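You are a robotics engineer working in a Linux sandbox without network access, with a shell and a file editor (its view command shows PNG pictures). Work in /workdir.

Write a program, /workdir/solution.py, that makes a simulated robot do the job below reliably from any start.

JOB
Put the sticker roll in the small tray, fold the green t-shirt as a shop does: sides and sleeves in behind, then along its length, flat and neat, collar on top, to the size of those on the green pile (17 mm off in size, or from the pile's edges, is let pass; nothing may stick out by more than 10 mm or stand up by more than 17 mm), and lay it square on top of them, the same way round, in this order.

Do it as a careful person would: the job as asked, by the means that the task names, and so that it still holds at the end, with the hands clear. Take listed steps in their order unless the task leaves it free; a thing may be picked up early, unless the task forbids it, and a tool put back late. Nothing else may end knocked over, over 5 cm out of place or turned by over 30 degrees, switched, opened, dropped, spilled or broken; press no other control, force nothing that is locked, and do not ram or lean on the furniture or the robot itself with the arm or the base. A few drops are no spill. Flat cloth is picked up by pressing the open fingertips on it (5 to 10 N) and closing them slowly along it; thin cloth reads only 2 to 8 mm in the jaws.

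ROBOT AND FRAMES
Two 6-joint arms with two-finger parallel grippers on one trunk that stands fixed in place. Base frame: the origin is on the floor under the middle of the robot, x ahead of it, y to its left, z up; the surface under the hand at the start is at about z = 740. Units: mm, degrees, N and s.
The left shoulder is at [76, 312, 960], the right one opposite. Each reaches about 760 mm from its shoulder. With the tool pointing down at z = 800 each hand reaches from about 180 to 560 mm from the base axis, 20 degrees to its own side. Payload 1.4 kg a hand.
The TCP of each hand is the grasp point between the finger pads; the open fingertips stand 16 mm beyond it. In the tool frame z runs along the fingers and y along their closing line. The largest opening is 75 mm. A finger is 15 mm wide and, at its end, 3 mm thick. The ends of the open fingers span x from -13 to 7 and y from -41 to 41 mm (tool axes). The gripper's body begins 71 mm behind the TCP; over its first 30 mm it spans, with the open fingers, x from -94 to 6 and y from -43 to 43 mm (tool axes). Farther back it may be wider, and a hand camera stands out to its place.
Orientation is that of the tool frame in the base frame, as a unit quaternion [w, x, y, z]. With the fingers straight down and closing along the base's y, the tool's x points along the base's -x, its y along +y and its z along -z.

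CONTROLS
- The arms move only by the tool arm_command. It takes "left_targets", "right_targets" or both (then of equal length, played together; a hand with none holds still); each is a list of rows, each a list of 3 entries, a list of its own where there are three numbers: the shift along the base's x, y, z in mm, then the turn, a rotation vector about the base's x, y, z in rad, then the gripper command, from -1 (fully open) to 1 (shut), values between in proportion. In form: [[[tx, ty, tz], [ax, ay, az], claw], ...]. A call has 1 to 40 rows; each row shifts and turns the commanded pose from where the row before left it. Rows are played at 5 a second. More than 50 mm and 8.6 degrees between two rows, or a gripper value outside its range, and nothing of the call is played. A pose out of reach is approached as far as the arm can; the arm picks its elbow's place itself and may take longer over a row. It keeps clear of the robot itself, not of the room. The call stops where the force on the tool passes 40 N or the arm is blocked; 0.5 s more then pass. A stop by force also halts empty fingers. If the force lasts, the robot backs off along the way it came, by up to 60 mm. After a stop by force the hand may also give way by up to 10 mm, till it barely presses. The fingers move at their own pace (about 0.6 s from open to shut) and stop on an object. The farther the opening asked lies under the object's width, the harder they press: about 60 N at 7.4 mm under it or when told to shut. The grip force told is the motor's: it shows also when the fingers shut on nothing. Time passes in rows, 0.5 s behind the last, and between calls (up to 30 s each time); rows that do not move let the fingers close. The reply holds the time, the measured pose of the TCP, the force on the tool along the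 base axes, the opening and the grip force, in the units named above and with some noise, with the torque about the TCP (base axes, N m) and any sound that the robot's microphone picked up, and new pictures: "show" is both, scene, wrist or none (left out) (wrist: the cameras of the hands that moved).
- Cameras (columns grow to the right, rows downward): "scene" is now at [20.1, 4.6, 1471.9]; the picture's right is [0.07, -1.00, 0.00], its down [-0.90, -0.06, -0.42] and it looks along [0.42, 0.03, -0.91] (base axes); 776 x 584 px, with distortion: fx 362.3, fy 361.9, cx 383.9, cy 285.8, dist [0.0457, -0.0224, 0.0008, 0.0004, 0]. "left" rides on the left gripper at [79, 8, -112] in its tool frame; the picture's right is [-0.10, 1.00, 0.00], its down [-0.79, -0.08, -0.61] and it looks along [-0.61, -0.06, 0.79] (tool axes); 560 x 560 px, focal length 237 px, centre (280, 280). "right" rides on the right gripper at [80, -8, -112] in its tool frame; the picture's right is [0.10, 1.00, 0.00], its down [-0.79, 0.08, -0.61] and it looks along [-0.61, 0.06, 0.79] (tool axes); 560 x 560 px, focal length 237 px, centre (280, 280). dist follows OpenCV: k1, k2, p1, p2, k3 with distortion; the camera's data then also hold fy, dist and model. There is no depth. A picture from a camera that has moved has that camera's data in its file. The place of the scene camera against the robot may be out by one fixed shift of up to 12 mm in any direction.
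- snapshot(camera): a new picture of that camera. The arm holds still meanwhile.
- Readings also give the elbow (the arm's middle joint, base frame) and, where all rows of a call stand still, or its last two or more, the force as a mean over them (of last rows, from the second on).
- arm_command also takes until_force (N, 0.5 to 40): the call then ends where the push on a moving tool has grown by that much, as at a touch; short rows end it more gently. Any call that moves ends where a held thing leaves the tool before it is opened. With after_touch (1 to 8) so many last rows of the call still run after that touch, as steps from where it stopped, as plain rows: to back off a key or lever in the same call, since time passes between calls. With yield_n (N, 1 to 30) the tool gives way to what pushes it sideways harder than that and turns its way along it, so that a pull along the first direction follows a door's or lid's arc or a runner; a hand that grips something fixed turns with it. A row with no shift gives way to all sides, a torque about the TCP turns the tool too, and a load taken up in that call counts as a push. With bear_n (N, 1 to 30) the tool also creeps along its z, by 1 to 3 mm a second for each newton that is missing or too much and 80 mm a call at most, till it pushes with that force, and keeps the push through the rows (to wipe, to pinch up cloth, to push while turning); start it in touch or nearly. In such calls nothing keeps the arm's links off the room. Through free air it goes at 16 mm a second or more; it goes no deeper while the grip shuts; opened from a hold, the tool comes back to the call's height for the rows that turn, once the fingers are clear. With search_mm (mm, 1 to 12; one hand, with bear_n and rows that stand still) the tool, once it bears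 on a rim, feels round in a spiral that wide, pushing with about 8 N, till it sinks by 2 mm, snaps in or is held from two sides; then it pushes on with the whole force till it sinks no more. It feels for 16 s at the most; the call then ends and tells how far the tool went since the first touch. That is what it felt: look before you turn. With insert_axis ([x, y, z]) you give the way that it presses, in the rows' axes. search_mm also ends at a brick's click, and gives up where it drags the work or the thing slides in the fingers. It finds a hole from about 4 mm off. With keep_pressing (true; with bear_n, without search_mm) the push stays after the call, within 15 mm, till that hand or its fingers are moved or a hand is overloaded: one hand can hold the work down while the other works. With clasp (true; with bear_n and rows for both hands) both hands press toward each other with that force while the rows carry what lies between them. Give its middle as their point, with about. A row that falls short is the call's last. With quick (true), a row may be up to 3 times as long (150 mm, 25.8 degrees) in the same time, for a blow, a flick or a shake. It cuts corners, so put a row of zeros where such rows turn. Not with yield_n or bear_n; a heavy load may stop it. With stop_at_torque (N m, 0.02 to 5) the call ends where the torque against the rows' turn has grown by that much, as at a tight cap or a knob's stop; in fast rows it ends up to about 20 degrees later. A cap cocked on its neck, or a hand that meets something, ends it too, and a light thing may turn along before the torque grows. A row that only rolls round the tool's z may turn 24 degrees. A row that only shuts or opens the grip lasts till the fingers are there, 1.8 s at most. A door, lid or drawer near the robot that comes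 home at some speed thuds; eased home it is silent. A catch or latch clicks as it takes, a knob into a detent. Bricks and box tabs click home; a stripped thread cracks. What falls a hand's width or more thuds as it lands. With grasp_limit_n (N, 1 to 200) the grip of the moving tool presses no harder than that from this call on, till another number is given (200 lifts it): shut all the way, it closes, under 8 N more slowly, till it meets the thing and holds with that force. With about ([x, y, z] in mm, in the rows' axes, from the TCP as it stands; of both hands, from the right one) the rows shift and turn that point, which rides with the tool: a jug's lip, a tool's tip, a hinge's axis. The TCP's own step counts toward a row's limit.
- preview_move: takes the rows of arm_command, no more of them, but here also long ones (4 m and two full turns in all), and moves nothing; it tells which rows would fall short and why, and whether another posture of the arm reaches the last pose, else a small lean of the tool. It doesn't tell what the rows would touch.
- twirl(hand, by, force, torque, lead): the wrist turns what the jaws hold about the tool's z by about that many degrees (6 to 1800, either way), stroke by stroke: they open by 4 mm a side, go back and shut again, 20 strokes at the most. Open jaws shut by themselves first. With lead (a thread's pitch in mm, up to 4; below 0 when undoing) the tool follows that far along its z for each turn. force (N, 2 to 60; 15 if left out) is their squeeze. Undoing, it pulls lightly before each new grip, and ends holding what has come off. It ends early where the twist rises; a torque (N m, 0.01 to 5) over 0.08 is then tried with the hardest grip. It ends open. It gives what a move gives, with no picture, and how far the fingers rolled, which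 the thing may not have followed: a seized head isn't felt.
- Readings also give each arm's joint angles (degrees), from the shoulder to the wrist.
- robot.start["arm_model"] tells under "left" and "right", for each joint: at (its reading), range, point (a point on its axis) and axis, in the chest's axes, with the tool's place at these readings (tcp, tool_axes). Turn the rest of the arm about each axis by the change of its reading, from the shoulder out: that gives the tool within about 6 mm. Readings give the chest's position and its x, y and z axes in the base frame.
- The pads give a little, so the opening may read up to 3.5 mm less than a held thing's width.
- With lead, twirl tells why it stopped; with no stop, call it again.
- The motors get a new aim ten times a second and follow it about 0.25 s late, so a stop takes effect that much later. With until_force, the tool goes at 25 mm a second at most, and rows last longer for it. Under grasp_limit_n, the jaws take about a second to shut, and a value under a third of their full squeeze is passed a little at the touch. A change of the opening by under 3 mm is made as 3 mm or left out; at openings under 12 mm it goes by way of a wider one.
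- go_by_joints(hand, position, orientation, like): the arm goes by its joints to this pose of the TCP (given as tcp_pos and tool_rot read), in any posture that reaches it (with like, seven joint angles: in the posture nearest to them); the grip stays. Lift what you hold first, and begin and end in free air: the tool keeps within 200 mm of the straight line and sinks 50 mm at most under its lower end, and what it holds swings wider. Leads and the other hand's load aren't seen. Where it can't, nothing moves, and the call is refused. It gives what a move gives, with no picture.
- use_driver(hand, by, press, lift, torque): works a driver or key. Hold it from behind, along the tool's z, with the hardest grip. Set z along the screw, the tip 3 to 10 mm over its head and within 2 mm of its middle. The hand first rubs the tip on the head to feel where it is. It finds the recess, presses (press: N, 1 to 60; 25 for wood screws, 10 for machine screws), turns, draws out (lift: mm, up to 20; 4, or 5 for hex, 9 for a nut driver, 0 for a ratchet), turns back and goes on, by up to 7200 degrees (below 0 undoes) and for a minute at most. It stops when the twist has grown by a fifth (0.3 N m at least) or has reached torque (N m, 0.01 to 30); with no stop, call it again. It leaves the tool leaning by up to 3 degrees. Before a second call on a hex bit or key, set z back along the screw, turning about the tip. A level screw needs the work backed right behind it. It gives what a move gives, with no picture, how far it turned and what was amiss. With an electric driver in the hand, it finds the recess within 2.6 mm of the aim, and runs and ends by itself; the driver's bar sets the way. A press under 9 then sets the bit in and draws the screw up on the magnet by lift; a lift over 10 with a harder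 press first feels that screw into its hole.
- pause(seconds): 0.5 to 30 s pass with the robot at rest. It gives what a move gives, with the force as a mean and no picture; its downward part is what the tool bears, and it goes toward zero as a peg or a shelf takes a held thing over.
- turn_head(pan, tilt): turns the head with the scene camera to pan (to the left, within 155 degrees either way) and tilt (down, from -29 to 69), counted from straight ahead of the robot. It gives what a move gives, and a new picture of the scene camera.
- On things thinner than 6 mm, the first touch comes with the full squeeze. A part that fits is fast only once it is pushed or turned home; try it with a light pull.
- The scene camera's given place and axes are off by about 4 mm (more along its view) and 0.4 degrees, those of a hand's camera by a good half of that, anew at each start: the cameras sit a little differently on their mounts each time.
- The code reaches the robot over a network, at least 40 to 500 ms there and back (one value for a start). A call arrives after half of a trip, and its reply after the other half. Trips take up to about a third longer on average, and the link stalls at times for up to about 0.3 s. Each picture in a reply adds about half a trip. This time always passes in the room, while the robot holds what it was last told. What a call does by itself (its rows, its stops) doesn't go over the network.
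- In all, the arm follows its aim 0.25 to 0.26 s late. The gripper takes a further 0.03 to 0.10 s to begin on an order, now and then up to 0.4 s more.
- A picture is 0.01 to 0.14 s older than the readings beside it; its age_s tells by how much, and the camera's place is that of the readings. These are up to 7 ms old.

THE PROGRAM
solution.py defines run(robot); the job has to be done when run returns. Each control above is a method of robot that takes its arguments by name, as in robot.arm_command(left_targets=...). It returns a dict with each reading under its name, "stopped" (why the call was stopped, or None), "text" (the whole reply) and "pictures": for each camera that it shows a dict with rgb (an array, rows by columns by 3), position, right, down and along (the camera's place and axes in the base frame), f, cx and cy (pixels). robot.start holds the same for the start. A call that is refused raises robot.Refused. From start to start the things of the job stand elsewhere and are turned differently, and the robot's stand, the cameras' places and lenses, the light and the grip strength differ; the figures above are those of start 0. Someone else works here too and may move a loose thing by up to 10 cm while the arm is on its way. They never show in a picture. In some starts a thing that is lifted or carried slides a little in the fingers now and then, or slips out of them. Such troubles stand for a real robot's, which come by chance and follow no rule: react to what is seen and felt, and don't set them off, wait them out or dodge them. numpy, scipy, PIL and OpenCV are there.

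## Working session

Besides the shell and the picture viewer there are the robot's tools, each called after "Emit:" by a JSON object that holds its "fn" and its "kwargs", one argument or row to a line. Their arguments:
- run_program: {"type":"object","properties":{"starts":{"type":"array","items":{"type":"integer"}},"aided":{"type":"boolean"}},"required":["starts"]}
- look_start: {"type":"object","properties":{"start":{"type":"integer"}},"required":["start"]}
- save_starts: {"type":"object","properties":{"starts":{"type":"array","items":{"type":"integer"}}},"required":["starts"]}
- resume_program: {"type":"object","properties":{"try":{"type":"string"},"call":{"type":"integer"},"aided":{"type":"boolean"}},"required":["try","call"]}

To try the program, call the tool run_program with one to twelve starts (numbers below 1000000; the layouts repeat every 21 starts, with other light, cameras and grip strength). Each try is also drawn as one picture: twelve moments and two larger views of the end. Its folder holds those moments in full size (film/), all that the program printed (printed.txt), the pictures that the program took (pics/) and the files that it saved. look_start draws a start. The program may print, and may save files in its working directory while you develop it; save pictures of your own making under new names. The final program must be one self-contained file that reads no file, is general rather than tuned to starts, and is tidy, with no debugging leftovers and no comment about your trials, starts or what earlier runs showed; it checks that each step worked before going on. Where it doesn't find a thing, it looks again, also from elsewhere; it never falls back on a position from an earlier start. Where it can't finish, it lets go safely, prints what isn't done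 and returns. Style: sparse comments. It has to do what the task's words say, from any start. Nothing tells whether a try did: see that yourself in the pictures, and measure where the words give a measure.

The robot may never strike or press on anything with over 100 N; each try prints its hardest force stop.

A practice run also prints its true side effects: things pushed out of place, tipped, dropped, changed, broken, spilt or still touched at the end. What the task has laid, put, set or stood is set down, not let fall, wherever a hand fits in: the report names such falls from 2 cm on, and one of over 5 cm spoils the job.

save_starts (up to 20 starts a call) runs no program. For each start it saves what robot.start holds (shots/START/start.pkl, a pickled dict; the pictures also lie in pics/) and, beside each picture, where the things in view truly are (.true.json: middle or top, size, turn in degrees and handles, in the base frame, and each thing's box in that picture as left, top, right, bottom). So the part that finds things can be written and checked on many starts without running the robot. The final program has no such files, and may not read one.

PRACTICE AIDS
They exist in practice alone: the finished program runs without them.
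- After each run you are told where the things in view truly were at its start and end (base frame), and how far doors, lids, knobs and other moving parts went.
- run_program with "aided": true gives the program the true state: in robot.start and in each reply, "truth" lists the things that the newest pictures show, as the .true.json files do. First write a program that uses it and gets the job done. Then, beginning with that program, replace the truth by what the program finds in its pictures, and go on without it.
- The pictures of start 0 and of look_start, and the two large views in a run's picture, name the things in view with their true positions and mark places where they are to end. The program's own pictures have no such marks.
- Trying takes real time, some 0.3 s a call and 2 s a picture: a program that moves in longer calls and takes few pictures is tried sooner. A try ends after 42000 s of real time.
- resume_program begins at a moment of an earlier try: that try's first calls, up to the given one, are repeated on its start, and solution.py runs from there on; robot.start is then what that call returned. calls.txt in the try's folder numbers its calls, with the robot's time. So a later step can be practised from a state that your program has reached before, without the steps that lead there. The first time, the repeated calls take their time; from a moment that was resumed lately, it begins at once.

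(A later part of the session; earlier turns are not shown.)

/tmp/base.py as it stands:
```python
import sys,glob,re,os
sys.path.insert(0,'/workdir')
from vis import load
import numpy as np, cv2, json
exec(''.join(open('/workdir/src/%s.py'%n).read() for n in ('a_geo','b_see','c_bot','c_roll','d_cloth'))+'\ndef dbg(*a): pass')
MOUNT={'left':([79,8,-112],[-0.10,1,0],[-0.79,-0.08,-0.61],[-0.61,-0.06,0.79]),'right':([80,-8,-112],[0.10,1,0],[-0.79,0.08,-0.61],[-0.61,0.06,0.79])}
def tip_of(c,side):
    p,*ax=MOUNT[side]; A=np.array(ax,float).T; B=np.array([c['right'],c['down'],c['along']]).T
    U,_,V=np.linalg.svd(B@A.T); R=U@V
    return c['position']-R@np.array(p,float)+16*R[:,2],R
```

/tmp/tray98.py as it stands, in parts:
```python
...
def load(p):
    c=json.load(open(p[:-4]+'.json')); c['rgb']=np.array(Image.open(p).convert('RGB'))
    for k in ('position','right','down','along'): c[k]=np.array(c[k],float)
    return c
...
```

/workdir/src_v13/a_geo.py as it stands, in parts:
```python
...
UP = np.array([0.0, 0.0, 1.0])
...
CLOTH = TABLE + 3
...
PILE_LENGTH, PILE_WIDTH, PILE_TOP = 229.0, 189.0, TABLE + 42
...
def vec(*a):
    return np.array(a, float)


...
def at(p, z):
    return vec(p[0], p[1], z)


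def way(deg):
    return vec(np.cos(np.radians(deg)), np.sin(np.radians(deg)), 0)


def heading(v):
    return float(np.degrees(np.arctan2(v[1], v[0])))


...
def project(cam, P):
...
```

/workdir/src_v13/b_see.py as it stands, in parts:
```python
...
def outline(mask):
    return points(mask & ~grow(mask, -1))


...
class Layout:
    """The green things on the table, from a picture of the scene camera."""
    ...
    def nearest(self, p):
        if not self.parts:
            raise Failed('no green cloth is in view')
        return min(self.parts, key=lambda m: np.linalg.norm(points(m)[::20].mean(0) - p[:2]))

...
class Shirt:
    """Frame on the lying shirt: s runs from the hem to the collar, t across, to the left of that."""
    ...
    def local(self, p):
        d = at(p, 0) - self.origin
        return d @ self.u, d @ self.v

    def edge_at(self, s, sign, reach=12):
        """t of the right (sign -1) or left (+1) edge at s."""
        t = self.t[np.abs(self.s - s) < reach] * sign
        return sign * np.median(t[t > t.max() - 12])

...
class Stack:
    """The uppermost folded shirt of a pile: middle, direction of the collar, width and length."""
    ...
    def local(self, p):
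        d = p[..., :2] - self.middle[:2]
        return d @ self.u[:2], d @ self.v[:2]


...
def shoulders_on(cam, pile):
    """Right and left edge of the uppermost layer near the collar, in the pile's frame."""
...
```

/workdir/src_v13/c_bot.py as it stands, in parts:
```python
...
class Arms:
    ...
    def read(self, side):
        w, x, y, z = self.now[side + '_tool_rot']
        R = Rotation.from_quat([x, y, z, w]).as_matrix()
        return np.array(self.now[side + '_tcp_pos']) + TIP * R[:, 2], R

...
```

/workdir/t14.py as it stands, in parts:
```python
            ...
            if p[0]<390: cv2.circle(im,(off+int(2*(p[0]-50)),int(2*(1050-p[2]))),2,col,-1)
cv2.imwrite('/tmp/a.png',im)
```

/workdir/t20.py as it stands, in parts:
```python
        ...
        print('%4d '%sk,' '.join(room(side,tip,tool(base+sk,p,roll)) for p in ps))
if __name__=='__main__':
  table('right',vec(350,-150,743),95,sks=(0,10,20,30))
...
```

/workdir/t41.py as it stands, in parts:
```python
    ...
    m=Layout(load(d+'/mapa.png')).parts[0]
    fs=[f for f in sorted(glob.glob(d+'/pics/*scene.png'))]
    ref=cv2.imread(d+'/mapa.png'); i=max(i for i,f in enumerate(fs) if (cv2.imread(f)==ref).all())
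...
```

```bash
cd /workdir; cat src/dbg.py; cat mk.sh; cat final.py; ls /tmp/*.py
```

```text
import time as _time, pickle as _pickle
_T0 = _time.time()
_LOG = open('log.txt', 'w')


def dbg(*a):
    print(*a, file=_LOG, flush=True)


def dbg_state(arms, rows, options):
    r = arms.now
    arms.calls = getattr(arms, 'calls', 0) + 1
    dbg(' t%.1f w%.0f n%d' % (r['time_s'], _time.time() - _T0, len(next(iter(rows.values())))), *['%s %s F%s w%.1f' % (s[0].upper(), arms.pose(s)[0].round().astype(int).tolist(), np.round(r.get(s + '_mean force', r[s + '_contact_force'])).astype(int).tolist(), r[s + '_gripper_width']) for s in rows], dbg_lean({s: arms.pose(s) for s in rows}), r['stopped'] or '', [l[:150] for l in r['text'].split('\n') if 'short' in l or 'sound' in l or 'heard' in l] or '')


def dbg_truth(arms, tag):
    for t in arms.now.get('truth', []):
        if t['name'] == 'green t-shirt':
            dbg('TRUTH', tag, 'top', t['top_z'], 'c', t['centre'], 'own', np.array(t['own_corners']).astype(int).tolist(), 'neck', t['neck'], 'corners', np.array(t['corners'])[:, :2].astype(int).tolist())


def dbg_pic(name, cam):
    if 'rgb' in cam:
        cv2.imwrite(name + '.png', cam['rgb'][:, :, ::-1])
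        import json
        json.dump({k: np.asarray(v).tolist() for k, v in cam.items() if k != 'rgb'}, open(name + '.json', 'w'))


LEVEL = [1]


def dbg_no_roll(arms):
    scene = arms.look(Scene)
    keep_off(arms, scene.pile, scene.tray)
    return scene


def dbg_pics(arms, name, cams=('left', 'right', 'scene'), level=1):
    for c in cams if level <= LEVEL[0] else ():
        dbg_pic(name + '_' + c, arms.now['pictures'].get(c) or arms.picture(c))

_LAYOUTS = [[449, 51], [427, -12], [405, 5], [415, 85], [439, 47], [435, 8], [444, 15], [416, 119], [455, 59], [422, -74], [417, 49], [438, -67], [437, 29], [421, 31], [487, -137], [447, 44], [419, 39], [438, 66], [412, 42], [427, 90]]


def dbg_layout(robot):
    for t in robot.start.get('truth', []):
        if t['name'] == 'green t-shirt':
            return int(np.argmin(np.linalg.norm(np.array(_LAYOUTS) - t['centre'][:2], axis=1)))
    return -1



def dbg_strip(arms, sh, tag):
    I = lambda a: np.round(a).astype(int).tolist()
    extra = ''
    for t in arms.robot.snapshot(camera='scene').get('truth', arms.now.get('truth', [])):
        if t['name'] == 'green t-shirt':
            extra = 'own %s neck %s top %s' % ([I(sh.local(c)) for c in t['own_corners']], I(sh.local(t['neck'])), t['top_z'])
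    dbg('STRIP', tag, 'at', I(sh.point(225, 0)[:2]), round(heading(sh.u)), [I([sh.edge_at(s, -1), sh.edge_at(s, 1)]) for s in (30, 120, 210, 300, 380)], 'spot', I(sh.local(sh.spot)), 'len', round(sh.length), extra)


def dbg_end(arms, tag):
    I = lambda a: np.round(a).astype(int).tolist()
    if tag == 'h' and TAG[0] != 'g':
        return
    arms.park()
    TAG[0] = tag
    r = arms.robot.snapshot(camera='scene')
    dbg_pic('end_' + tag, r['pictures']['scene'])
    T = r.get('truth', arms.now.get('truth', []))
    piles = [t for t in T if t['name'].startswith('folded')]
    if not piles:
        return dbg('END no truth')
    p = max(piles, key=lambda t: t['centre'][2])
    h = wrap(p['yaw'] + 90)
    loc = lambda c: I([(at(c, 0) - at(p['centre'], 0)) @ way(h), (at(c, 0) - at(p['centre'], 0)) @ way(h + 90)])
    for t in T:
        if t['name'] == 'green t-shirt':
            dbg('END top', t['top_z'], sorted([loc(c) for c in t['corners']], key=lambda c: (c[0] > 0, c[1])), 'own', [loc(c) for c in t['own_corners']], 'neck', loc(t['neck']), 'centre', loc(t['centre']), tag, 'pile', I(p['centre'][:2]), round(h))


def dbg_lean(poses):
    return [(s[0], round(heading(R[:, 0])), round(np.degrees(np.arcsin(-R[2, 0]))), round(np.degrees(np.arcsin(R[2, 1])))) for s, (_, R) in poses.items()]


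def dbg_fake(shirt, x, y, half):
    import copy
    f = copy.copy(shirt)
    f.origin, f.u, f.v = vec(x, y, 0), way(8), way(98)
    f.half = half
    f.edge_at = lambda s, sign, reach=12: sign * half
    f.top_at = lambda t: 428
    return f

TAG = ['']


def dbg_sides(arms, pile):
    m = pile.middle
    arms.travel({'right': (at(m - 150 * pile.v, 900), tool(heading(-pile.v), 30))}, opening=75)
    arms.move({'right': (at(m - 150 * pile.v, 790), tool(heading(-pile.v), 45))}, show='wrist', rest=1)
    dbg_pics(arms, 'side', ['right'])
    arms.park(['right'])
    arms.travel({'left': (at(m + 170 * pile.v - 60 * pile.u, 900), tool(heading(pile.v) + 20, 30))}, opening=75)
    arms.move({'left': (at(m + 160 * pile.v - 60 * pile.u, 790), tool(heading(pile.v) + 20, 45))}, show='wrist', rest=1)
    dbg_pics(arms, 'side', ['left'])
    arms.park(['left'])


def dbg_off(poses, wanted):
    off = {s[0]: np.degrees(R.T @ turn_between(R, wanted[s])).round().astype(int).tolist() for s, (_, R) in poses.items()}
    if TAG[0] == 'd' and max(max(map(abs, o)) for o in off.values()) > 2:
        dbg('    off', off, [p.round().astype(int).tolist() for p, _ in poses.values()])


def dbg_packet(arms, pile, tag):
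    I = lambda a: np.round(a).astype(int).tolist()
    loc = lambda c: I([(at(c, 0) - at(pile.middle, 0)) @ pile.u, (at(c, 0) - at(pile.middle, 0)) @ pile.v])
    for t in arms.now.get('truth', []):
        if t['name'] == 'green t-shirt':
            dbg('PACK', tag, 'top', t['top_z'], sorted([loc(c) for c in t['corners']], key=lambda c: (c[0] > 0, c[1])), 'own', [loc(c) for c in t['own_corners']], 'neck', loc(t['neck']))


def dbg_roll(arms, tag):
    dbg('RT', tag, [(t['name'][:7], t['centre'], t['tilt']) for t in arms.now.get('truth', []) if t['name'] in ('sticker roll', 'small tray')])


def dbg_flap(arms, origin, inward, sign):
    loc = lambda p: (int((p - origin) @ inward), int(p[2] - TABLE))
    for t in arms.now.get('truth', []):
        if t['name'] == 'green t-shirt':
            o = np.array(t['own_corners'])
            hem, top = SIDES[::-sign]
            dbg('FLAP', TAG[0], 'top', loc(arms.pose(top)[0]), 'sleeve', loc(o[2 if sign < 0 else 3]), 'far', loc(o[3 if sign < 0 else 2]), '| hem', loc(arms.pose(hem)[0]), loc(o[1 if sign < 0 else 0]), 'far', loc(o[0 if sign < 0 else 1]))


def dbg_only_sides(arms, near, shirt):
    TAG[0] = 'c'
    dbg_strip(arms, see_shirt(arms, way(8), CLOTH + 5), 'strip')
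    raise Failed('test')


def dbg_more(arms, pile):
    pass


def dbg_lack(lack, spare, tips):
    if lack > 0:
        dbg('  lack %.1f' % lack, spare, {s: t.round() for s, t in tips.items()})
#!/bin/bash
cd /workdir/src; cat a_geo.py dbg.py b_see.py c_bot.py c_roll.py d_cloth.py e_run.py "$@" > /workdir/solution.py && python3 -m py_compile /workdir/solution.py
import re,py_compile,sys
out=sys.argv[1] if len(sys.argv)>1 else '/workdir/solution.py'
s=''.join(open('/workdir/src/%s.py'%n).read() for n in ('a_geo','b_see','c_bot','c_roll','d_cloth','e_run'))
s=''.join(l for l in s.splitlines(True) if not re.match(r'\s*(dbg|TAG\[)',l))
s=re.sub(r'    best = (poses\(least.*)\n    return best\n',r'    return \1\n',s)
assert 'dbg' not in s and 'TAG' not in s
open(out,'w').write(s); py_compile.compile(out,doraise=True); print(len(s.splitlines()),'lines, longest',max(map(len,s.splitlines())))
/tmp/base.py
/tmp/e.py
/tmp/ends.py
/tmp/final.py
/tmp/old.py
/tmp/q1.py
/tmp/q10.py
/tmp/q2.py
/tmp/q3.py
/tmp/q4.py
/tmp/q5.py
/tmp/q6.py
/tmp/q7.py
/tmp/q8.py
/tmp/q9.py
/tmp/rt.py
/tmp/sh.py
/tmp/solution_v10.py
/tmp/solution_v11.py
/tmp/solution_v12.py
/tmp/solution_v13.py
/tmp/tray98.py
/tmp/v1.py
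```

```bash
cd /workdir; cat > /tmp/stages.py <<'E'
exec(open('/tmp/base.py').read())
def stages(d):
    F=sorted(glob.glob(d+'/pics/*scene.png')); N=[int(os.path.basename(f)[:3]) for f in F]
    k=int(np.argmax(np.diff(N)))
    j=k
    while N[j]-N[j-1]<10: j-=1
    # j: hang picture; j+1..k lays; k+1 overhang
    i=j-5
    return dict(start=F[2],strip=F[i-1],pile=F[i],hang=F[j],lays=F[j+1:k+1],neat=F[k+1],end=F[-1],F=F,N=N)
if __name__=='__main__':
    cols=[]
    for a in sys.argv[1:]:
        r,k=a.split(':'); d='/workdir/runs/%s_start%s'%(r,k); S=stages(d)
        pile=Stack(load(S['pile']),vec(410,-270,0))
        L=Layout(load(S['strip']),CLOTH+5); strip=Shirt(L,L.nearest(vec(450,50)),way(8))
        def view(f,o,u,z,s0,s1):
            s,t=np.mgrid[s1:s0:-1,150:-150:-1]; cam=load(f)
            uv=project(cam,at(o,z)+s[...,None]*u+t[...,None]*np.cross(UP,u))
            return np.ascontiguousarray(cv2.remap(np.ascontiguousarray(cam['rgb']),uv[...,0],uv[...,1],cv2.INTER_CUBIC)[...,::-1])
        ims=[view(S['strip'],strip.origin,strip.u,CLOTH+5,-20,470)]
        for f in (S['lays'][0],S['lays'][-1],S['neat']):
            v=view(f,pile.middle,pile.u,794,-150,150); cv2.rectangle(v,(55,35),(245,265),(0,0,255),1); ims.append(v)
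        cv2.putText(ims[0],k+' n%d'%len(S['lays']),(5,20),0,0.7,(255,255,255),2)
        print(k,[int(strip.edge_at(s,1)-strip.edge_at(s,-1)) for s in (30,120,210,300,380)],round(strip.length),'pile',pile.middle.round(),round(heading(pile.u)),'strip',round(heading(strip.u)),[np.round(shoulders_on(load(f),pile)) for f in S['lays']])
        cols.append(np.vstack(ims))
    cv2.imwrite('/tmp/a.png',np.hstack(cols))
E
python3 /tmp/stages.py 055:139 055:141 055:142 055:144 055:145 055:150
```

```text
139 [171, 170, 170, 173, 181] 436 pile [ 428. -254.  778.] 6 strip 10 [array([-85., 108.]), array([-98., 103.])]
141 [173, 161, 157, 159, 167] 438 pile [ 407. -264.  778.] -1 strip 8 [array([-97.,  88.]), array([-94.,  88.])]
142 [169, 162, 157, 157, 161] 436 pile [ 425. -292.  778.] 18 strip 8 [array([-98.,  68.]), array([-89.,  79.])]
144 [173, 164, 164, 162, 170] 431 pile [ 428. -281.  778.] 14 strip 5 [array([-104.,   69.]), array([-99.,  83.])]
145 [167, 163, 160, 157, 162] 436 pile [ 464. -231.  778.] 12 strip 11 [array([-81.,  82.])]
150 [171, 167, 172, 170, 170] 439 pile [ 415. -254.  778.] 4 strip 11 [array([-106.,  104.])]
```

View /tmp/a.png

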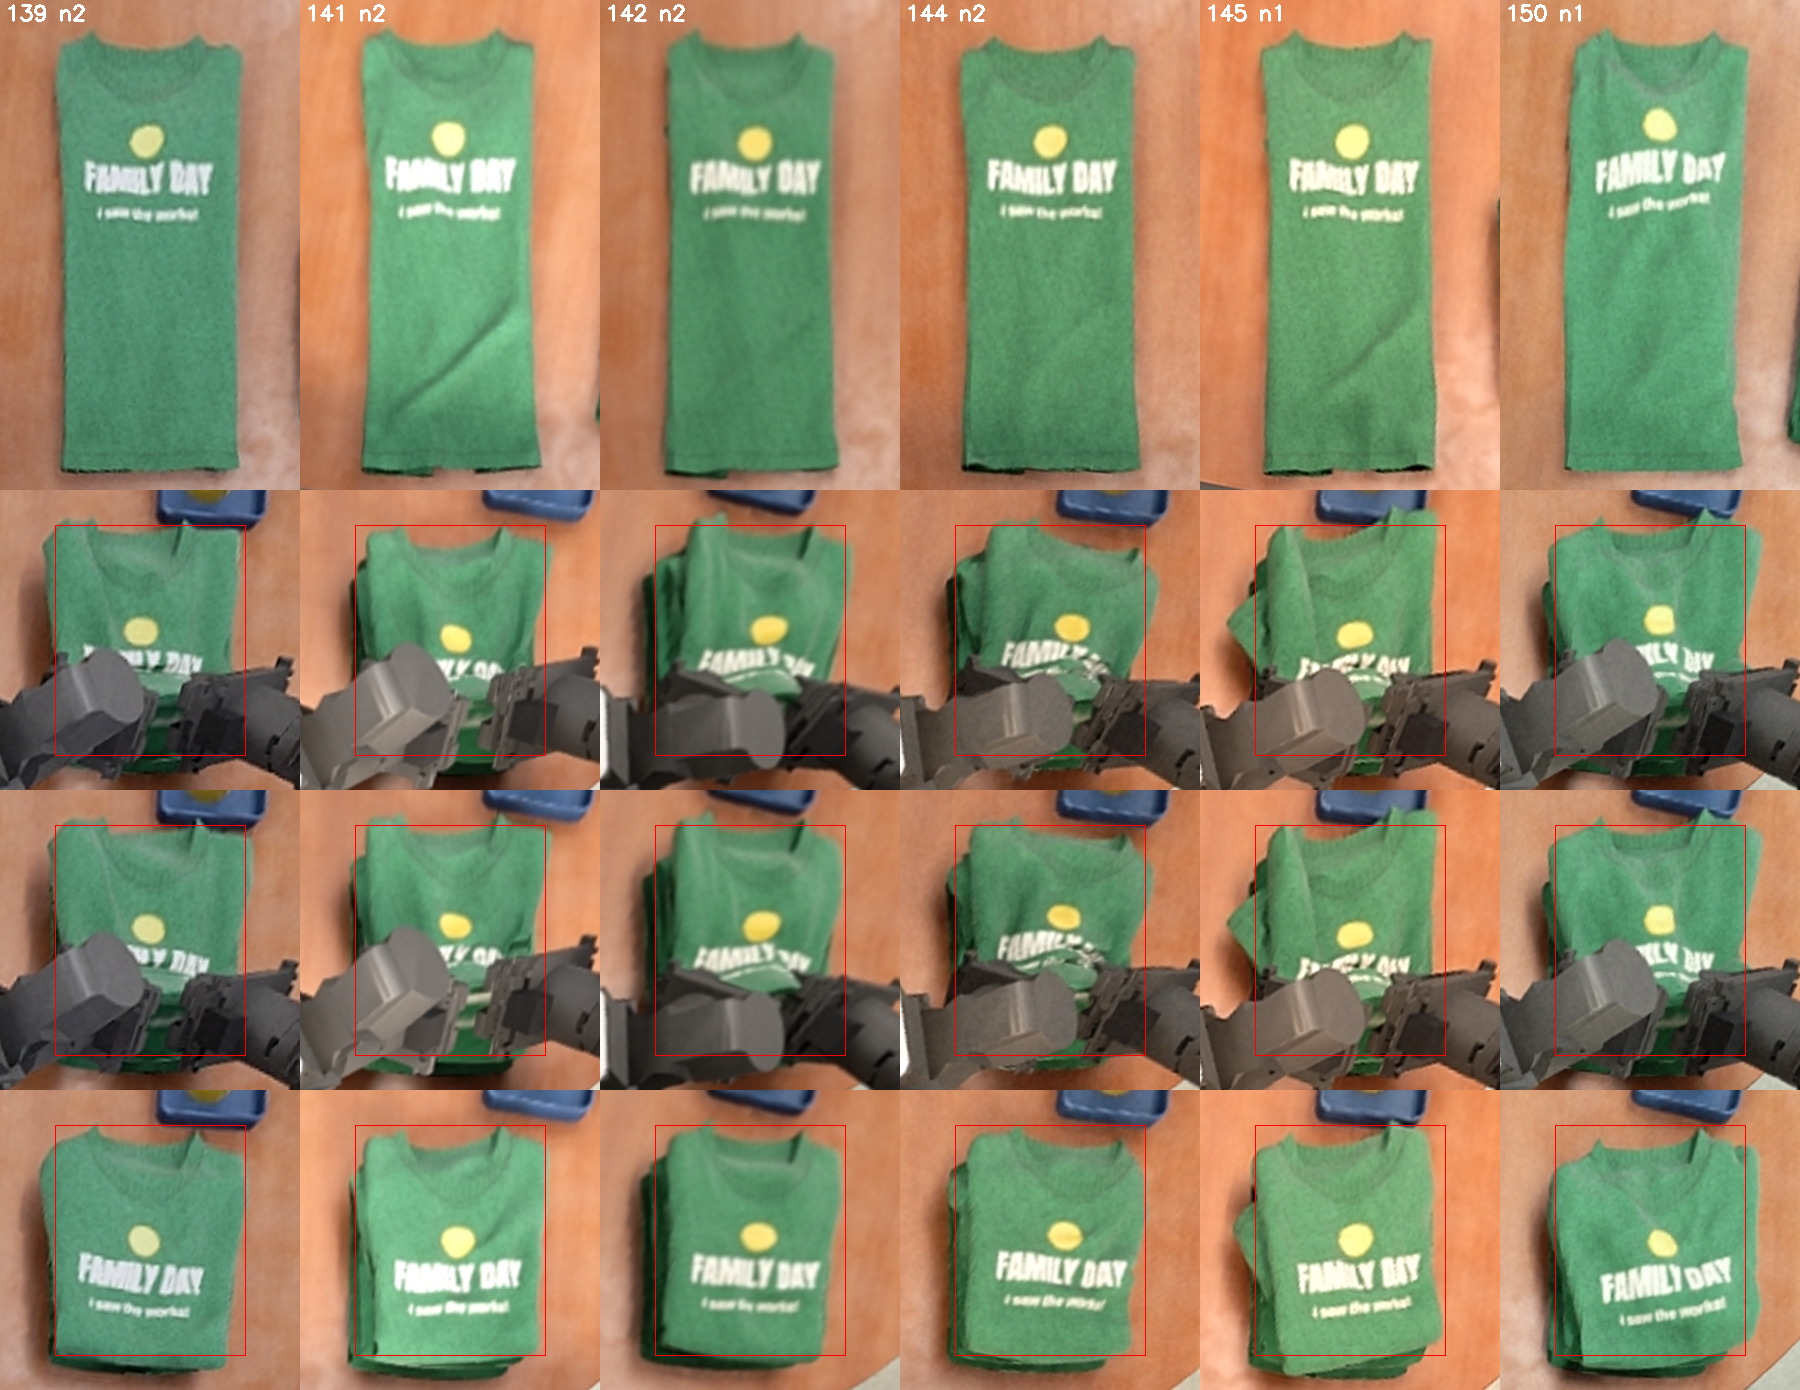

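```bash
cd /workdir; cat > /tmp/stat.py <<'E'
__name__='x'
exec(open('/tmp/stages.py').read())
import pickle
from multiprocessing import Pool
def one(d):
    try:
        S=stages(d)
        pile=Stack(load(S['pile']),vec(410,-270,0))
        L=Layout(load(S['strip']),CLOTH+5); strip=Shirt(L,L.nearest(vec(450,50)),way(8))
        top=Stack(load(S['neat']),pile.middle,794)
        s,t=pile.local(outline(top.mask))
        b=vec(-s.min(), s.max(), -t.min(), t.max()) - vec(PILE_LENGTH, PILE_LENGTH, PILE_WIDTH, PILE_WIDTH) / 2 - vec(10,-6,5,0)
        ws=[int(np.ptp(t[np.abs(s-k)<4])-5) for k in (-95,-40,20,75)]
        one=''
        for f in S['F'][4:14]:
            try:
                L=Layout(load(f)); sh=Shirt(L,L.nearest(vec(450,50)),way(8))
                w=[int(sh.edge_at(s,1)-sh.edge_at(s,-1)) for s in (30,120,210)]
                if 205<min(w) and max(w)<295 and sh.length>390:
                    one=(w,int(sh.local(sh.spot)[1]-sh.edge_at(330,-1)),round(heading(sh.u))); break
            except Exception: pass
        sp=strip.local(strip.spot)[1]
        return '%s one %s strip %s spot %d/%d lay %s end %s b %s dL %d dW %d'%(d[-12:].replace('start',''),one,[int(strip.edge_at(s,1)-strip.edge_at(s,-1)) for s in (30,120,210,300,380)],sp-strip.edge_at(330,-1),strip.edge_at(330,1)-sp,[int(np.ptp(shoulders_on(load(f),pile))) for f in S['lays']],ws,b.round().astype(int).tolist(),b[:2].sum(),b[2:].sum())
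    except Exception as e: return d+' '+repr(e)
D=[d for r in sys.argv[1:] for d in sorted(glob.glob('/workdir/runs/%s_start*'%r))]
for d in D: print(one(d),flush=True)
E
mv /tmp/stat.py /tmp/wstat.py; python3 /tmp/wstat.py 046 054 055; nproc
```

```text
046_106 one ([259, 256, 256], 91, 8) strip [169, 165, 165, 167, 174] spot 81/87 lay [187] end [163, 165, 173, 183] b [-4, -4, -7, 3] dL -7 dW -4
046_107 one ([265, 260, 257], 89, 10) strip [167, 165, 164, 163, 165] spot 82/80 lay [185] end [162, 165, 174, 185] b [3, -3, 2, -6] dL 0 dW -3
/workdir/runs/046_start108 IndexError('list index out of range')
/workdir/runs/046_start109 Failed('the outline of the pile does not show')
046_110 one ([255, 253, 253], 90, 10) strip [168, 163, 160, 156, 160] spot 76/81 lay [171] end [155, 155, 163, 169] b [-1, -7, -13, -2] dL -8 dW -14
046_111 one  strip [171, 172, 173, 175, 184] spot 90/88 lay [189] end [172, 175, 184, 191] b [-2, -4, -3, 6] dL -5 dW 2
046_112 one ([261, 260, 260], 94, 9) strip [169, 165, 164, 163, 165] spot 83/80 lay [185, 187] end [158, 168, 178, 185] b [-6, -4, -8, 5] dL -9 dW -3
046_113 one ([254, 252, 256], 95, 8) strip [163, 165, 163, 163, 169] spot 82/83 lay [177, 178] end [161, 162, 167, 174] b [2, 6, -5, 0] dL 8 dW -4
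046_115 one ([253, 248, 250], 89, 7) strip [162, 157, 157, 156, 165] spot 77/82 lay [183, 192] end [151, 157, 174, 175] b [2, -1, 6, -11] dL 1 dW -4
046_117 one ([256, 248, 250], 90, 10) strip [164, 161, 159, 159, 167] spot 78/84 lay [177, 179] end [154, 156, 170, 171] b [-1, -5, -9, -2] dL -6 dW -10
046_119 one ([252, 254, 254], 91, 10) strip [164, 162, 165, 163, 178] spot 79/91 lay [167] end [161, 160, 169, 172] b [3, -6, -15, 2] dL -3 dW -12
046_126 one ([256, 254, 255], 91, 10) strip [168, 164, 161, 165, 171] spot 79/89 lay [183, 185] end [163, 164, 176, 177] b [4, -6, 1, -9] dL -1 dW -7
054_127 one ([256, 254, 252], 88, 10) strip [170, 164, 162, 161, 171] spot 77/87 lay [177] end [153, 157, 170, 178] b [1, -3, -8, 0] dL -2 dW -7
054_128 one ([260, 256, 255], 92, 7) strip [180, 173, 168, 167, 176] spot 81/90 lay [190] end [168, 172, 183, 189] b [-5, -11, -9, 11] dL -15 dW 2
054_129 one ([258, 252, 254], 91, 8) strip [172, 167, 167, 172, 181] spot 85/89 lay [196, 192] end [160, 168, 179, 189] b [-7, -4, -1, 2] dL -10 dW 0
054_130 one ([255, 251, 253], 92, 8) strip [161, 158, 157, 158, 169] spot 76/87 lay [179, 185] end [156, 108, 162, 179] b [-4, 3, 1, -7] dL -1 dW -6
054_131 one ([251, 245, 246], 89, 11) strip [173, 164, 164, 168, 173] spot 80/90 lay [183, 186] end [162, 161, 176, 179] b [-6, 1, -4, -4] dL -4 dW -8
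054_132 one ([258, 254, 255], 92, 11) strip [167, 166, 166, 169, 178] spot 82/90 lay [180, 187] end [182, 167, 179, 189] b [2, -2, -3, 7] dL 0 dW 4
054_133 one ([259, 259, 259], 90, 9) strip [158, 161, 164, 166, 167] spot 80/87 lay [182] end [163, 170, 173, 179] b [-7, -2, -6, -3] dL -9 dW -8
054_134 one ([254, 250, 252], 88, 8) strip [169, 170, 170, 169, 170] spot 81/90 lay [187, 188] end [165, 168, 180, 186] b [-5, 4, 5, -5] dL -1 dW 0
054_135 one ([251, 248, 250], 88, 11) strip [171, 168, 167, 165, 173] spot 78/88 lay [183] end [159, 165, 175, 181] b [1, -5, -14, 8] dL -4 dW -6
054_136 one ([254, 250, 249], 88, 7) strip [176, 170, 165, 162, 170] spot 83/80 lay [188] end [167, 170, 180, 184] b [1, -3, -1, 3] dL -2 dW 1
054_137 one ([254, 254, 254], 96, 10) strip [174, 172, 172, 169, 177] spot 90/82 lay [192] end [163, 170, 178, 188] b [-10, -2, -6, 6] dL -11 dW 0
054_138 one ([258, 257, 256], 94, 10) strip [171, 169, 167, 168, 173] spot 83/86 lay [194, 195] end [164, 169, 179, 185] b [-9, -9, -4, 5] dL -18 dW 0
055_139 one ([255, 256, 255], 91, 9) strip [171, 170, 170, 173, 181] spot 90/85 lay [193, 201] end [165, 173, 193, 196] b [3, 3, -4, 15] dL 5 dW 11
055_140 one ([257, 254, 255], 90, 9) strip [170, 164, 162, 162, 177] spot 88/79 lay [189, 190] end [161, 164, 174, 184] b [-1, -8, -4, 1] dL -9 dW -3
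055_141 one ([258, 256, 257], 91, 9) strip [173, 161, 157, 159, 167] spot 82/81 lay [185, 182] end [158, 158, 180, 177] b [1, 0, -4, 0] dL 1 dW -3
055_142 one ([253, 249, 251], 88, 9) strip [169, 162, 157, 157, 161] spot 74/84 lay [166, 168] end [151, 152, 158, 165] b [-3, 6, -10, -9] dL 2 dW -19
055_143 one ([252, 250, 251], 90, 9) strip [166, 164, 165, 166, 170] spot 80/88 lay [181] end [161, 164, 174, 176] b [-1, -4, -6, -4] dL -4 dW -10
055_144 one ([256, 253, 252], 91, 7) strip [173, 164, 164, 162, 170] spot 80/84 lay [173, 182] end [158, 152, 168, 166] b [-1, 3, -5, 7] dL 2 dW 2
055_145 one ([258, 256, 254], 90, 11) strip [167, 163, 160, 157, 162] spot 75/84 lay [163] end [157, 155, 161, 171] b [10, 4, -8, 2] dL 14 dW -5
055_146 one ([255, 256, 257], 92, 12) strip [172, 167, 165, 165, 172] spot 82/84 lay [179] end [158, 160, 168, 181] b [1, -8, -9, 5] dL -7 dW -4
055_147 one ([251, 250, 251], 89, 10) strip [175, 170, 167, 167, 172] spot 81/87 lay [178, 182] end [163, 168, 176, 184] b [3, 0, -8, 5] dL 2 dW -3
055_148 one ([253, 251, 252], 90, 9) strip [174, 174, 172, 171, 175] spot 86/85 lay [180, 181] end [167, 167, 172, 178] b [1, -5, -4, -4] dL -4 dW -8
055_149 one ([259, 257, 256], 91, 9) strip [167, 160, 157, 158, 170] spot 78/86 lay [168] end [150, 156, 166, 177] b [-2, -4, -14, 4] dL -5 dW -9
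055_150 one ([256, 254, 255], 89, 8) strip [171, 167, 172, 170, 170] spot 82/89 lay [209] end [166, 182, 196, 194] b [3, -3, 10, 3] dL 0 dW 13
2
numpy/_core/fromnumeric.py:3860: RuntimeWarning: Mean of empty slice.
  return _methods._mean(a, axis=axis, dtype=dtype,
numpy/_core/_methods.py:144: RuntimeWarning: invalid value encountered in scalar divide
  ret = ret.dtype.type(ret / rcount)
```

```bash
cd /workdir; for d in runs/044_start* runs/043_start*; do echo $d; grep -h "^STRIP strip\|^LAY\|^END\|^SQUARE" $d/log.txt | cut -c1-230; done 2>&1 | head -150; diff <(sed -n '/^FIRST_FOLD/,$p' runs/$(ls runs | grep ^044 | head -1)/solution.py | grep -v "dbg\|TAG") <(sed -n '/^FIRST_FOLD/,$p' solution.py) | head -80
```

```text
runs/044_start34
STRIP strip at [465, -2] 9 [[-89, 88], [-87, 87], [-87, 86], [-88, 88], [-92, 94]] spot [333, -2] len 430 own [[7, 29], [10, -28], [352, 52], [355, -40]] neck [429, -2] top 762.0
LAY 3 21 W211
LAY 6 6 W213
END top 812.0 [[-106, -91], [-104, 93], [97, -97], [89, 110]] own [[78, 43], [65, -40], [57, 39], [54, -25]] neck [106, 3] centre [-10, 0] e pile [427, -268] 5
END top 807.0 [[-110, -93], [-108, 92], [95, -94], [83, 111]] own [[75, 44], [63, -40], [56, 39], [53, -25]] neck [101, 4] centre [-12, 0] f pile [427, -268] 5
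END top 807.0 [[-112, -91], [-110, 89], [94, -93], [84, 102]] own [[75, 45], [63, -39], [55, 40], [51, -25]] neck [101, 5] centre [-13, 0] s pile [426, -271] 4
SQUARE [ 2. -4.  4. 11.]
END top 812.0 [[-111, -93], [-110, 89], [94, -93], [83, 100]] own [[77, 43], [64, -39], [55, 39], [51, -25]] neck [101, 4] centre [-13, -1] s pile [425, -269] 5
SQUARE [ 2. -6.  2. 13.]
END top 812.0 [[-111, -91], [-109, 89], [95, -92], [84, 101]] own [[78, 43], [64, -39], [55, 39], [51, -25]] neck [101, 4] centre [-13, -1] h pile [429, -318] 2
runs/044_start68
STRIP strip at [463, 5] 11 [[-87, 86], [-86, 85], [-85, 86], [-85, 87], [-86, 91]] spot [333, -9] len 434 own [[-11, 34], [-2, -29], [337, 59], [337, -48]] neck [416, -8] top 766.0
LAY 8 0 W174
END top 813.0 [[-112, -81], [-112, 91], [91, -91], [93, 100]] own [[81, 40], [60, -24], [45, 68], [45, -28]] neck [104, 8] centre [-11, 7] e pile [424, -258] 6
END top 810.0 [[-116, -81], [-113, 91], [90, -91], [89, 102]] own [[79, 39], [59, -24], [44, 67], [44, -28]] neck [102, 7] centre [-13, 6] f pile [424, -258] 6
END top 807.0 [[-116, -82], [-113, 87], [91, -92], [87, 96]] own [[80, 38], [59, -25], [44, 66], [44, -30]] neck [103, 7] centre [-13, 6] s pile [422, -256] 7
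SQUARE [ 3. -2. -9.  9.]
END top 807.0 [[-117, -82], [-112, 88], [91, -92], [87, 96]] own [[80, 38], [59, -25], [45, 65], [44, -30]] neck [102, 6] centre [-13, 6] h pile [434, -341] 7
runs/044_start74
STRIP strip at [461, -4] 10 [[-84, 83], [-84, 84], [-83, 83], [-84, 87], [-86, 94]] spot [331, 0] len 438 own [[0, 30], [12, -14], [353, 68], [356, -47]] neck [426, 10] top 764.0
LAY 3 1 W187
END top 816.0 [[-106, -82], [-103, 80], [97, -91], [94, 91]] own [[76, 40], [81, -31], [55, 56], [46, -50]] neck [104, 2] centre [-7, 2] e pile [421, -256] -3
END top 814.0 [[-109, -83], [-106, 79], [91, -96], [84, 97]] own [[70, 41], [80, -33], [50, 56], [45, -49]] neck [100, 2] centre [-10, 1] f pile [421, -256] -3
END top 813.0 [[-108, -84], [-110, 78], [94, -94], [86, 92]] own [[66, 41], [79, -33], [49, 57], [44, -49]] neck [97, 4] centre [-10, 1] s pile [418, -259] -4
SQUARE [-3. -8.  3. -5.]
END top 813.0 [[-107, -85], [-109, 76], [95, -93], [86, 93]] own [[67, 41], [81, -33], [50, 56], [44, -50]] neck [99, 4] centre [-10, 0] h pile [406, -409] -9
runs/044_start75
STRIP strip at [456, 3] 10 [[-86, 84], [-83, 85], [-87, 85], [-89, 85], [-93, 86]] spot [331, -4] len 440 own [[1, 17], [6, -29], [350, 50], [342, -58]] neck [426, -9] top 761.0
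LAY 2 -2 W181
END top 817.0 [[-98, -83], [-94, 92], [97, -87], [98, 86]] own [[97, 30], [91, -32], [51, 54], [39, -43]] neck [107, 4] centre [-2, 1] e pile [437, -272] 10
END top 813.0 [[-103, -83], [-97, 91], [94, -90], [94, 96]] own [[97, 30], [92, -32], [51, 53], [40, -44]] neck [107, 6] centre [-2, 1] f pile [437, -272] 10
END top 812.0 [[-103, -83], [-96, 91], [95, -89], [93, 96]] own [[98, 31], [92, -32], [51, 54], [41, -42]] neck [108, 7] centre [-2, 1] s pile [439, -261] 6
SQUARE [-15.  13.  -4.   5.]
END top 811.0 [[-104, -82], [-96, 90], [95, -90], [93, 96]] own [[98, 31], [92, -32], [52, 53], [41, -42]] neck [108, 6] centre [-2, 1] h pile [443, -319] 2
runs/044_start77
STRIP strip at [493, -42] 11 [[-84, 84], [-84, 84], [-84, 84], [-86, 84], [-89, 91]] spot [334, -5] len 438 own [[-17, 31], [-1, -9], [330, 59], [330, -41]] neck [410, 6] top 764.0
LAY 2 12 W198
LAY 7 6 W205
END top 817.0 [[-102, -89], [-110, 72], [90, -96], [78, 115]] own [[78, 47], [85, -33], [54, 38], [66, -17]] neck [99, 4] centre [-7, 2] e pile [449, -310] -8
END top 811.0 [[-104, -89], [-113, 73], [84, -103], [74, 116]] own [[77, 47], [85, -35], [53, 37], [64, -17]] neck [98, 5] centre [-9, 1] f pile [449, -310] -8
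END top 814.0 [[-104, -88], [-113, 73], [90, -93], [73, 108]] own [[77, 46], [86, -34], [56, 36], [62, -19]] neck [78, 0] centre [-9, 1] s pile [446, -315] -8
SQUARE [  2. -13.   7.   7.]
END top 813.0 [[-104, -89], [-113, 73], [89, -95], [72, 108]] own [[78, 45], [85, -35], [55, 36], [62, -19]] neck [81, 1] centre [-10, 0] h pile [456, -490] -6
runs/044_start79
STRIP strip at [462, -7] 8 [[-89, 89], [-87, 87], [-86, 86], [-87, 84], [-90, 87]] spot [332, -3] len 440 own [[-1, 27], [7, -28], [349, 60], [342, -60]] neck [427, -6] top 762.0
LAY 1 -10 W194
LAY 5 2 W193
END top 815.0 [[-97, -91], [-106, 81], [93, -97], [99, 94]] own [[93, 57], [79, -36], [49, 52], [39, -49]] neck [106, 1] centre [-6, 2] e pile [424, -294] 16
END top 809.0 [[-104, -88], [-109, 82], [90, -96], [90, 99]] own [[92, 58], [77, -36], [47, 53], [37, -48]] neck [103, 4] centre [-8, 2] f pile [424, -295] 16
END top 810.0 [[-105, -88], [-109, 81], [91, -94], [92, 94]] own [[92, 55], [76, -38], [48, 51], [37, -49]] neck [103, 2] centre [-8, 1] s pile [422, -293] 17
SQUARE [-6.  1. -1.  1.]
END top 810.0 [[-104, -89], [-109, 80], [92, -93], [91, 97]] own [[92, 57], [77, -37], [47, 53], [39, -49]] neck [103, 3] centre [-8, 2] h pile [426, -307] 15
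runs/044_start80
STRIP strip at [465, -1] 8 [[-88, 89], [-84, 84], [-85, 84], [-84, 81], [-85, 84]] spot [334, -5] len 438 own [[-9, 37], [8, -15], [352, 65], [330, -62]] neck [426, -3] top 763.0
LAY 7 1 W183
END top 815.0 [[-113, -86], [-111, 82], [93, -91], [79, 95]] own [[76, 60], [64, -17], [45, 65], [20, -50]] neck [100, 7] centre [-16, 1] e pile [392, -275] -18
END top 812.0 [[-115, -88], [-114, 82], [88, -93], [74, 99]] own [[72, 62], [64, -18], [44, 64], [19, -52]] neck [96, 7] centre [-18, 0] f pile [392, -275] -18
END top 810.0 [[-114, -85], [-114, 83], [91, -91], [74, 100]] own [[74, 64], [64, -16], [45, 66], [19, -52]] neck [96, 8] centre [-18, 1] s pile [389, -278] -18
SQUARE [ 5. -9. -3. -2.]
END top 810.0 [[-114, -87], [-115, 82], [92, -91], [73, 100]] own [[73, 64], [64, -16], [45, 66], [20, -52]] neck [96, 9] centre [-17, 1] h pile [385, -297] -19
runs/044_start83
STRIP strip at [471, 5] 11 [[-86, 86], [-86, 85], [-84, 85], [-86, 85], [-90, 93]] spot [329, 1] len 436 own [[-3, 22], [1, -24], [343, 64], [345, -45]] neck [422, 5] top 762.0
LAY -2 -1 W203
END top 813.0 [[-91, -98], [-106, 75], [95, -95], [90, 101]] own [[97, 31], [81, -36], [48, 47], [46, -43]] neck [103, 3] centre [-1, -1] e pile [396, -263] 4
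END top 811.0 [[-93, -98], [-107, 75], [93, -96], [87, 104]] own [[98, 32], [84, -32], [47, 48], [46, -43]] neck [102, 3] centre [-2, -1] f pile [396, -264] 4
END top 814.0 [[-95, -96], [-107, 76], [88, -95], [86, 99]] own [[98, 32], [79, -31], [47, 48], [45, -43]] neck [96, 1] centre [-3, -1] s pile [395, -269] 4
SQUARE [-8. -1.  1. -2.]
END top 814.0 [[-96, -95], [-107, 77], [86, -98], [87, 98]] own [[99, 30], [79, -32], [48, 47], [44, -44]] neck [96, 0] centre [-3, -2] h pile [409, -398] 5
runs/044_start84
STRIP strip at [458, -4] 10 [[-88, 89], [-87, 87], [-86, 88], [-86, 88], [-85, 94]] spot [331, -3] len 430 own [[-12, 48], [5, -25], [345, 67], [335, -37]] neck [418, 10] top 764.0
LAY 2 -2 W187
END top 817.0 [[-115, -81], [-98, 96], [88, -99], [96, 94]] own [[67, 88], [69, -29], [48, 53], [29, -39]] neck [104, 0] centre [-14, 6] e pile [393, -267] 4
END top 816.0 [[-118, -83], [-106, 90], [84, -99], [89, 95]] own [[66, 88], [68, -30], [47, 53], [27, -40]] neck [99, -2] centre [-16, 5] f pile [393, -267] 4
END top 814.0 [[-117, -84], [-108, 87], [85, -99], [89, 91]] own [[67, 88], [68, -30], [46, 52], [25, -43]] neck [96, -4] centre [-16, 4] s pile [391, -270] 3
SQUARE [-0. -6.  2. -6.]
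END top 814.0 [[-119, -83], [-108, 88], [84, -99], [88, 92]] own [[66, 87], [67, -30], [46, 52], [24, -43]] neck [95, -3] centre [-17, 4] h pile [393, -293] -1
runs/044_start86
STRIP strip at [464, -3] 8 [[-81, 82], [-81, 81], [-80, 80], [-78, 84], [-78, 95]] spot [331, 3] len 441 own [[-8, 25], [5, -9], [347, 75], [340, -48]] neck [419, 15] top 767.0
LAY 3 1 W184
END top 812.0 [[-105, -79], [-109, 81], [97, -81], [89, 95]] own [[93, 27], [79, -17], [39, 73], [25, -47]] neck [101, 9] centre [-9, 3] e pile [411, -263] 4
END top 812.0 [[-107, -80], [-112, 80], [95, -81], [84, 97]] own [[92, 26], [77, -15], [39, 72], [24, -47]] neck [99, 11] centre [-10, 2] f pile [411, -263] 4
END top 810.0 [[-109, -78], [-110, 81], [89, -87], [86, 93]] own [[93, 23], [78, -17], [41, 71], [20, -47]] neck [98, 8] centre [-10, 2] s pile [409, -266] 6
SQUARE [-2. -0. -8.  2.]
END top 810.0 [[-109, -79], [-111, 80], [89, -88], [86, 92]] own [[92, 22], [76, -18], [40, 71], [20, -48]] neck [98, 7] centre [-10, 1] h pile [421, -341] 8
runs/044_start93
STRIP strip at [455, 1] 12 [[-89, 89], [-86, 87], [-85, 84], [-87, 83], [-89, 84]] spot [331, -3] len 446 own [[-19, 34], [-10, -16], [332, 70], [326, -60]] neck [409, 5] top 766.0
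LAY -4 4 W181
END top 819.0 [[-106, -81], [-111, 81], [93, -82], [88, 96]] own [[96, 52], [74, -23], [29, 69], [24, -51]] neck [100, 16] centre [-10, 5] e pile [399, -275] 9
END top 809.0 [[-109, -83], [-113, 82], [92, -82], [80, 104]] own [[95, 53], [74, -23], [27, 70], [24, -52]] neck [98, 16] centre [-12, 4] f pile [399, -275] 9
END top 809.0 [[-109, -83], [-114, 81], [92, -83], [80, 102]] own [[96, 51], [74, -24], [28, 68], [23, -54]] neck [97, 13] centre [-12, 3] s pile [394, -272] 10
SQUARE [  1.  -5. -13.   7.]
END top 809.0 [[-110, -84], [-115, 81], [92, -83], [78, 102]] own [[95, 52], [74, -24], [27, 69], [23, -53]] neck [96, 14] centre [-13, 3] h pile [433, -436] 12
runs/044_start94
STRIP strip at [471, -10] 5 [[-85, 84], [-83, 83], [-83, 82], [-86, 83], [-91, 92]] spot [326, -2] len 430 own [[-7, 26], [5, -17], [352, 63], [347, -46]] neck [422, 5] top 766.0
LAY 4 -5 W190
END top 815.0 [[-108, -82], [-100, 84], [94, -102], [97, 89]] own [[82, 40], [58, -32], [60, 52], [43, -48]] neck [108, -3] centre [-9, -1] e pile [420, -261] 8
END top 811.0 [[-113, -80], [-101, 85], [89, -103], [92, 95]] own [[81, 40], [58, -33], [59, 52], [42, -48]] neck [104, -2] centre [-10, -1] f pile [420, -261] 8
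END top 812.0 [[-113, -82], [-103, 84], [90, -99], [90, 96]] own [[81, 41], [59, -31], [58, 52], [44, -48]] neck [101, -1] centre [-10, -1] s pile [418, -264] 7
SQUARE [ 1.  1.  3. -1.]
END top 812.0 [[-113, -80], [-103, 85], [88, -99], [97, 88]] own [[80, 41], [57, -32], [58, 52], [43, -48]] neck [101, -1] centre [-11, 0] h pile [422, -297] 3
runs/043_start93
END top 814.0 [[-107, -81], [-105, 85], [86, -95], [90, 95]] own [[94, 59], [72, -43], [65, 33], [52, -31]] neck [102, 9] centre [-7, 2] f pile [395, -271] 10
END top 819.0 [[-107, -80], [-105, 85], [87, -93], [91, 95]] own [[95, 58], [73, -42], [66, 33], [53, -30]] neck [102, 10] centre [-7, 3] s pile [395, -272] 10
END top 818.0 [[-107, -80], [-105, 85], [87, -93], [85, 101]] own [[95, 58], [73, -42], [65, 33], [53, -30]] neck [102, 10] centre [-7, 3] m pile [395, -272] 10
1c1
< FIRST_FOLD, SECOND_FOLD = (90, 95), (174, 188)
---
> FIRST_FOLD, SECOND_FOLD = (93, 95), (173, 188)
133c133
< LAST_FOLD, TUFT, APART, SKEW = 230, 77, 46, 6.5
---
> LAST_FOLD, TUFT, APART, SKEW = 235, 77, 46, 6.5
221c221
<     return at(pile.middle - pile.u * (111 - TUFT), PILE_TOP + 18)
---
>     return at(pile.middle - pile.u * (116 - TUFT), PILE_TOP + 18)
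415,416d414
< 
< 
```

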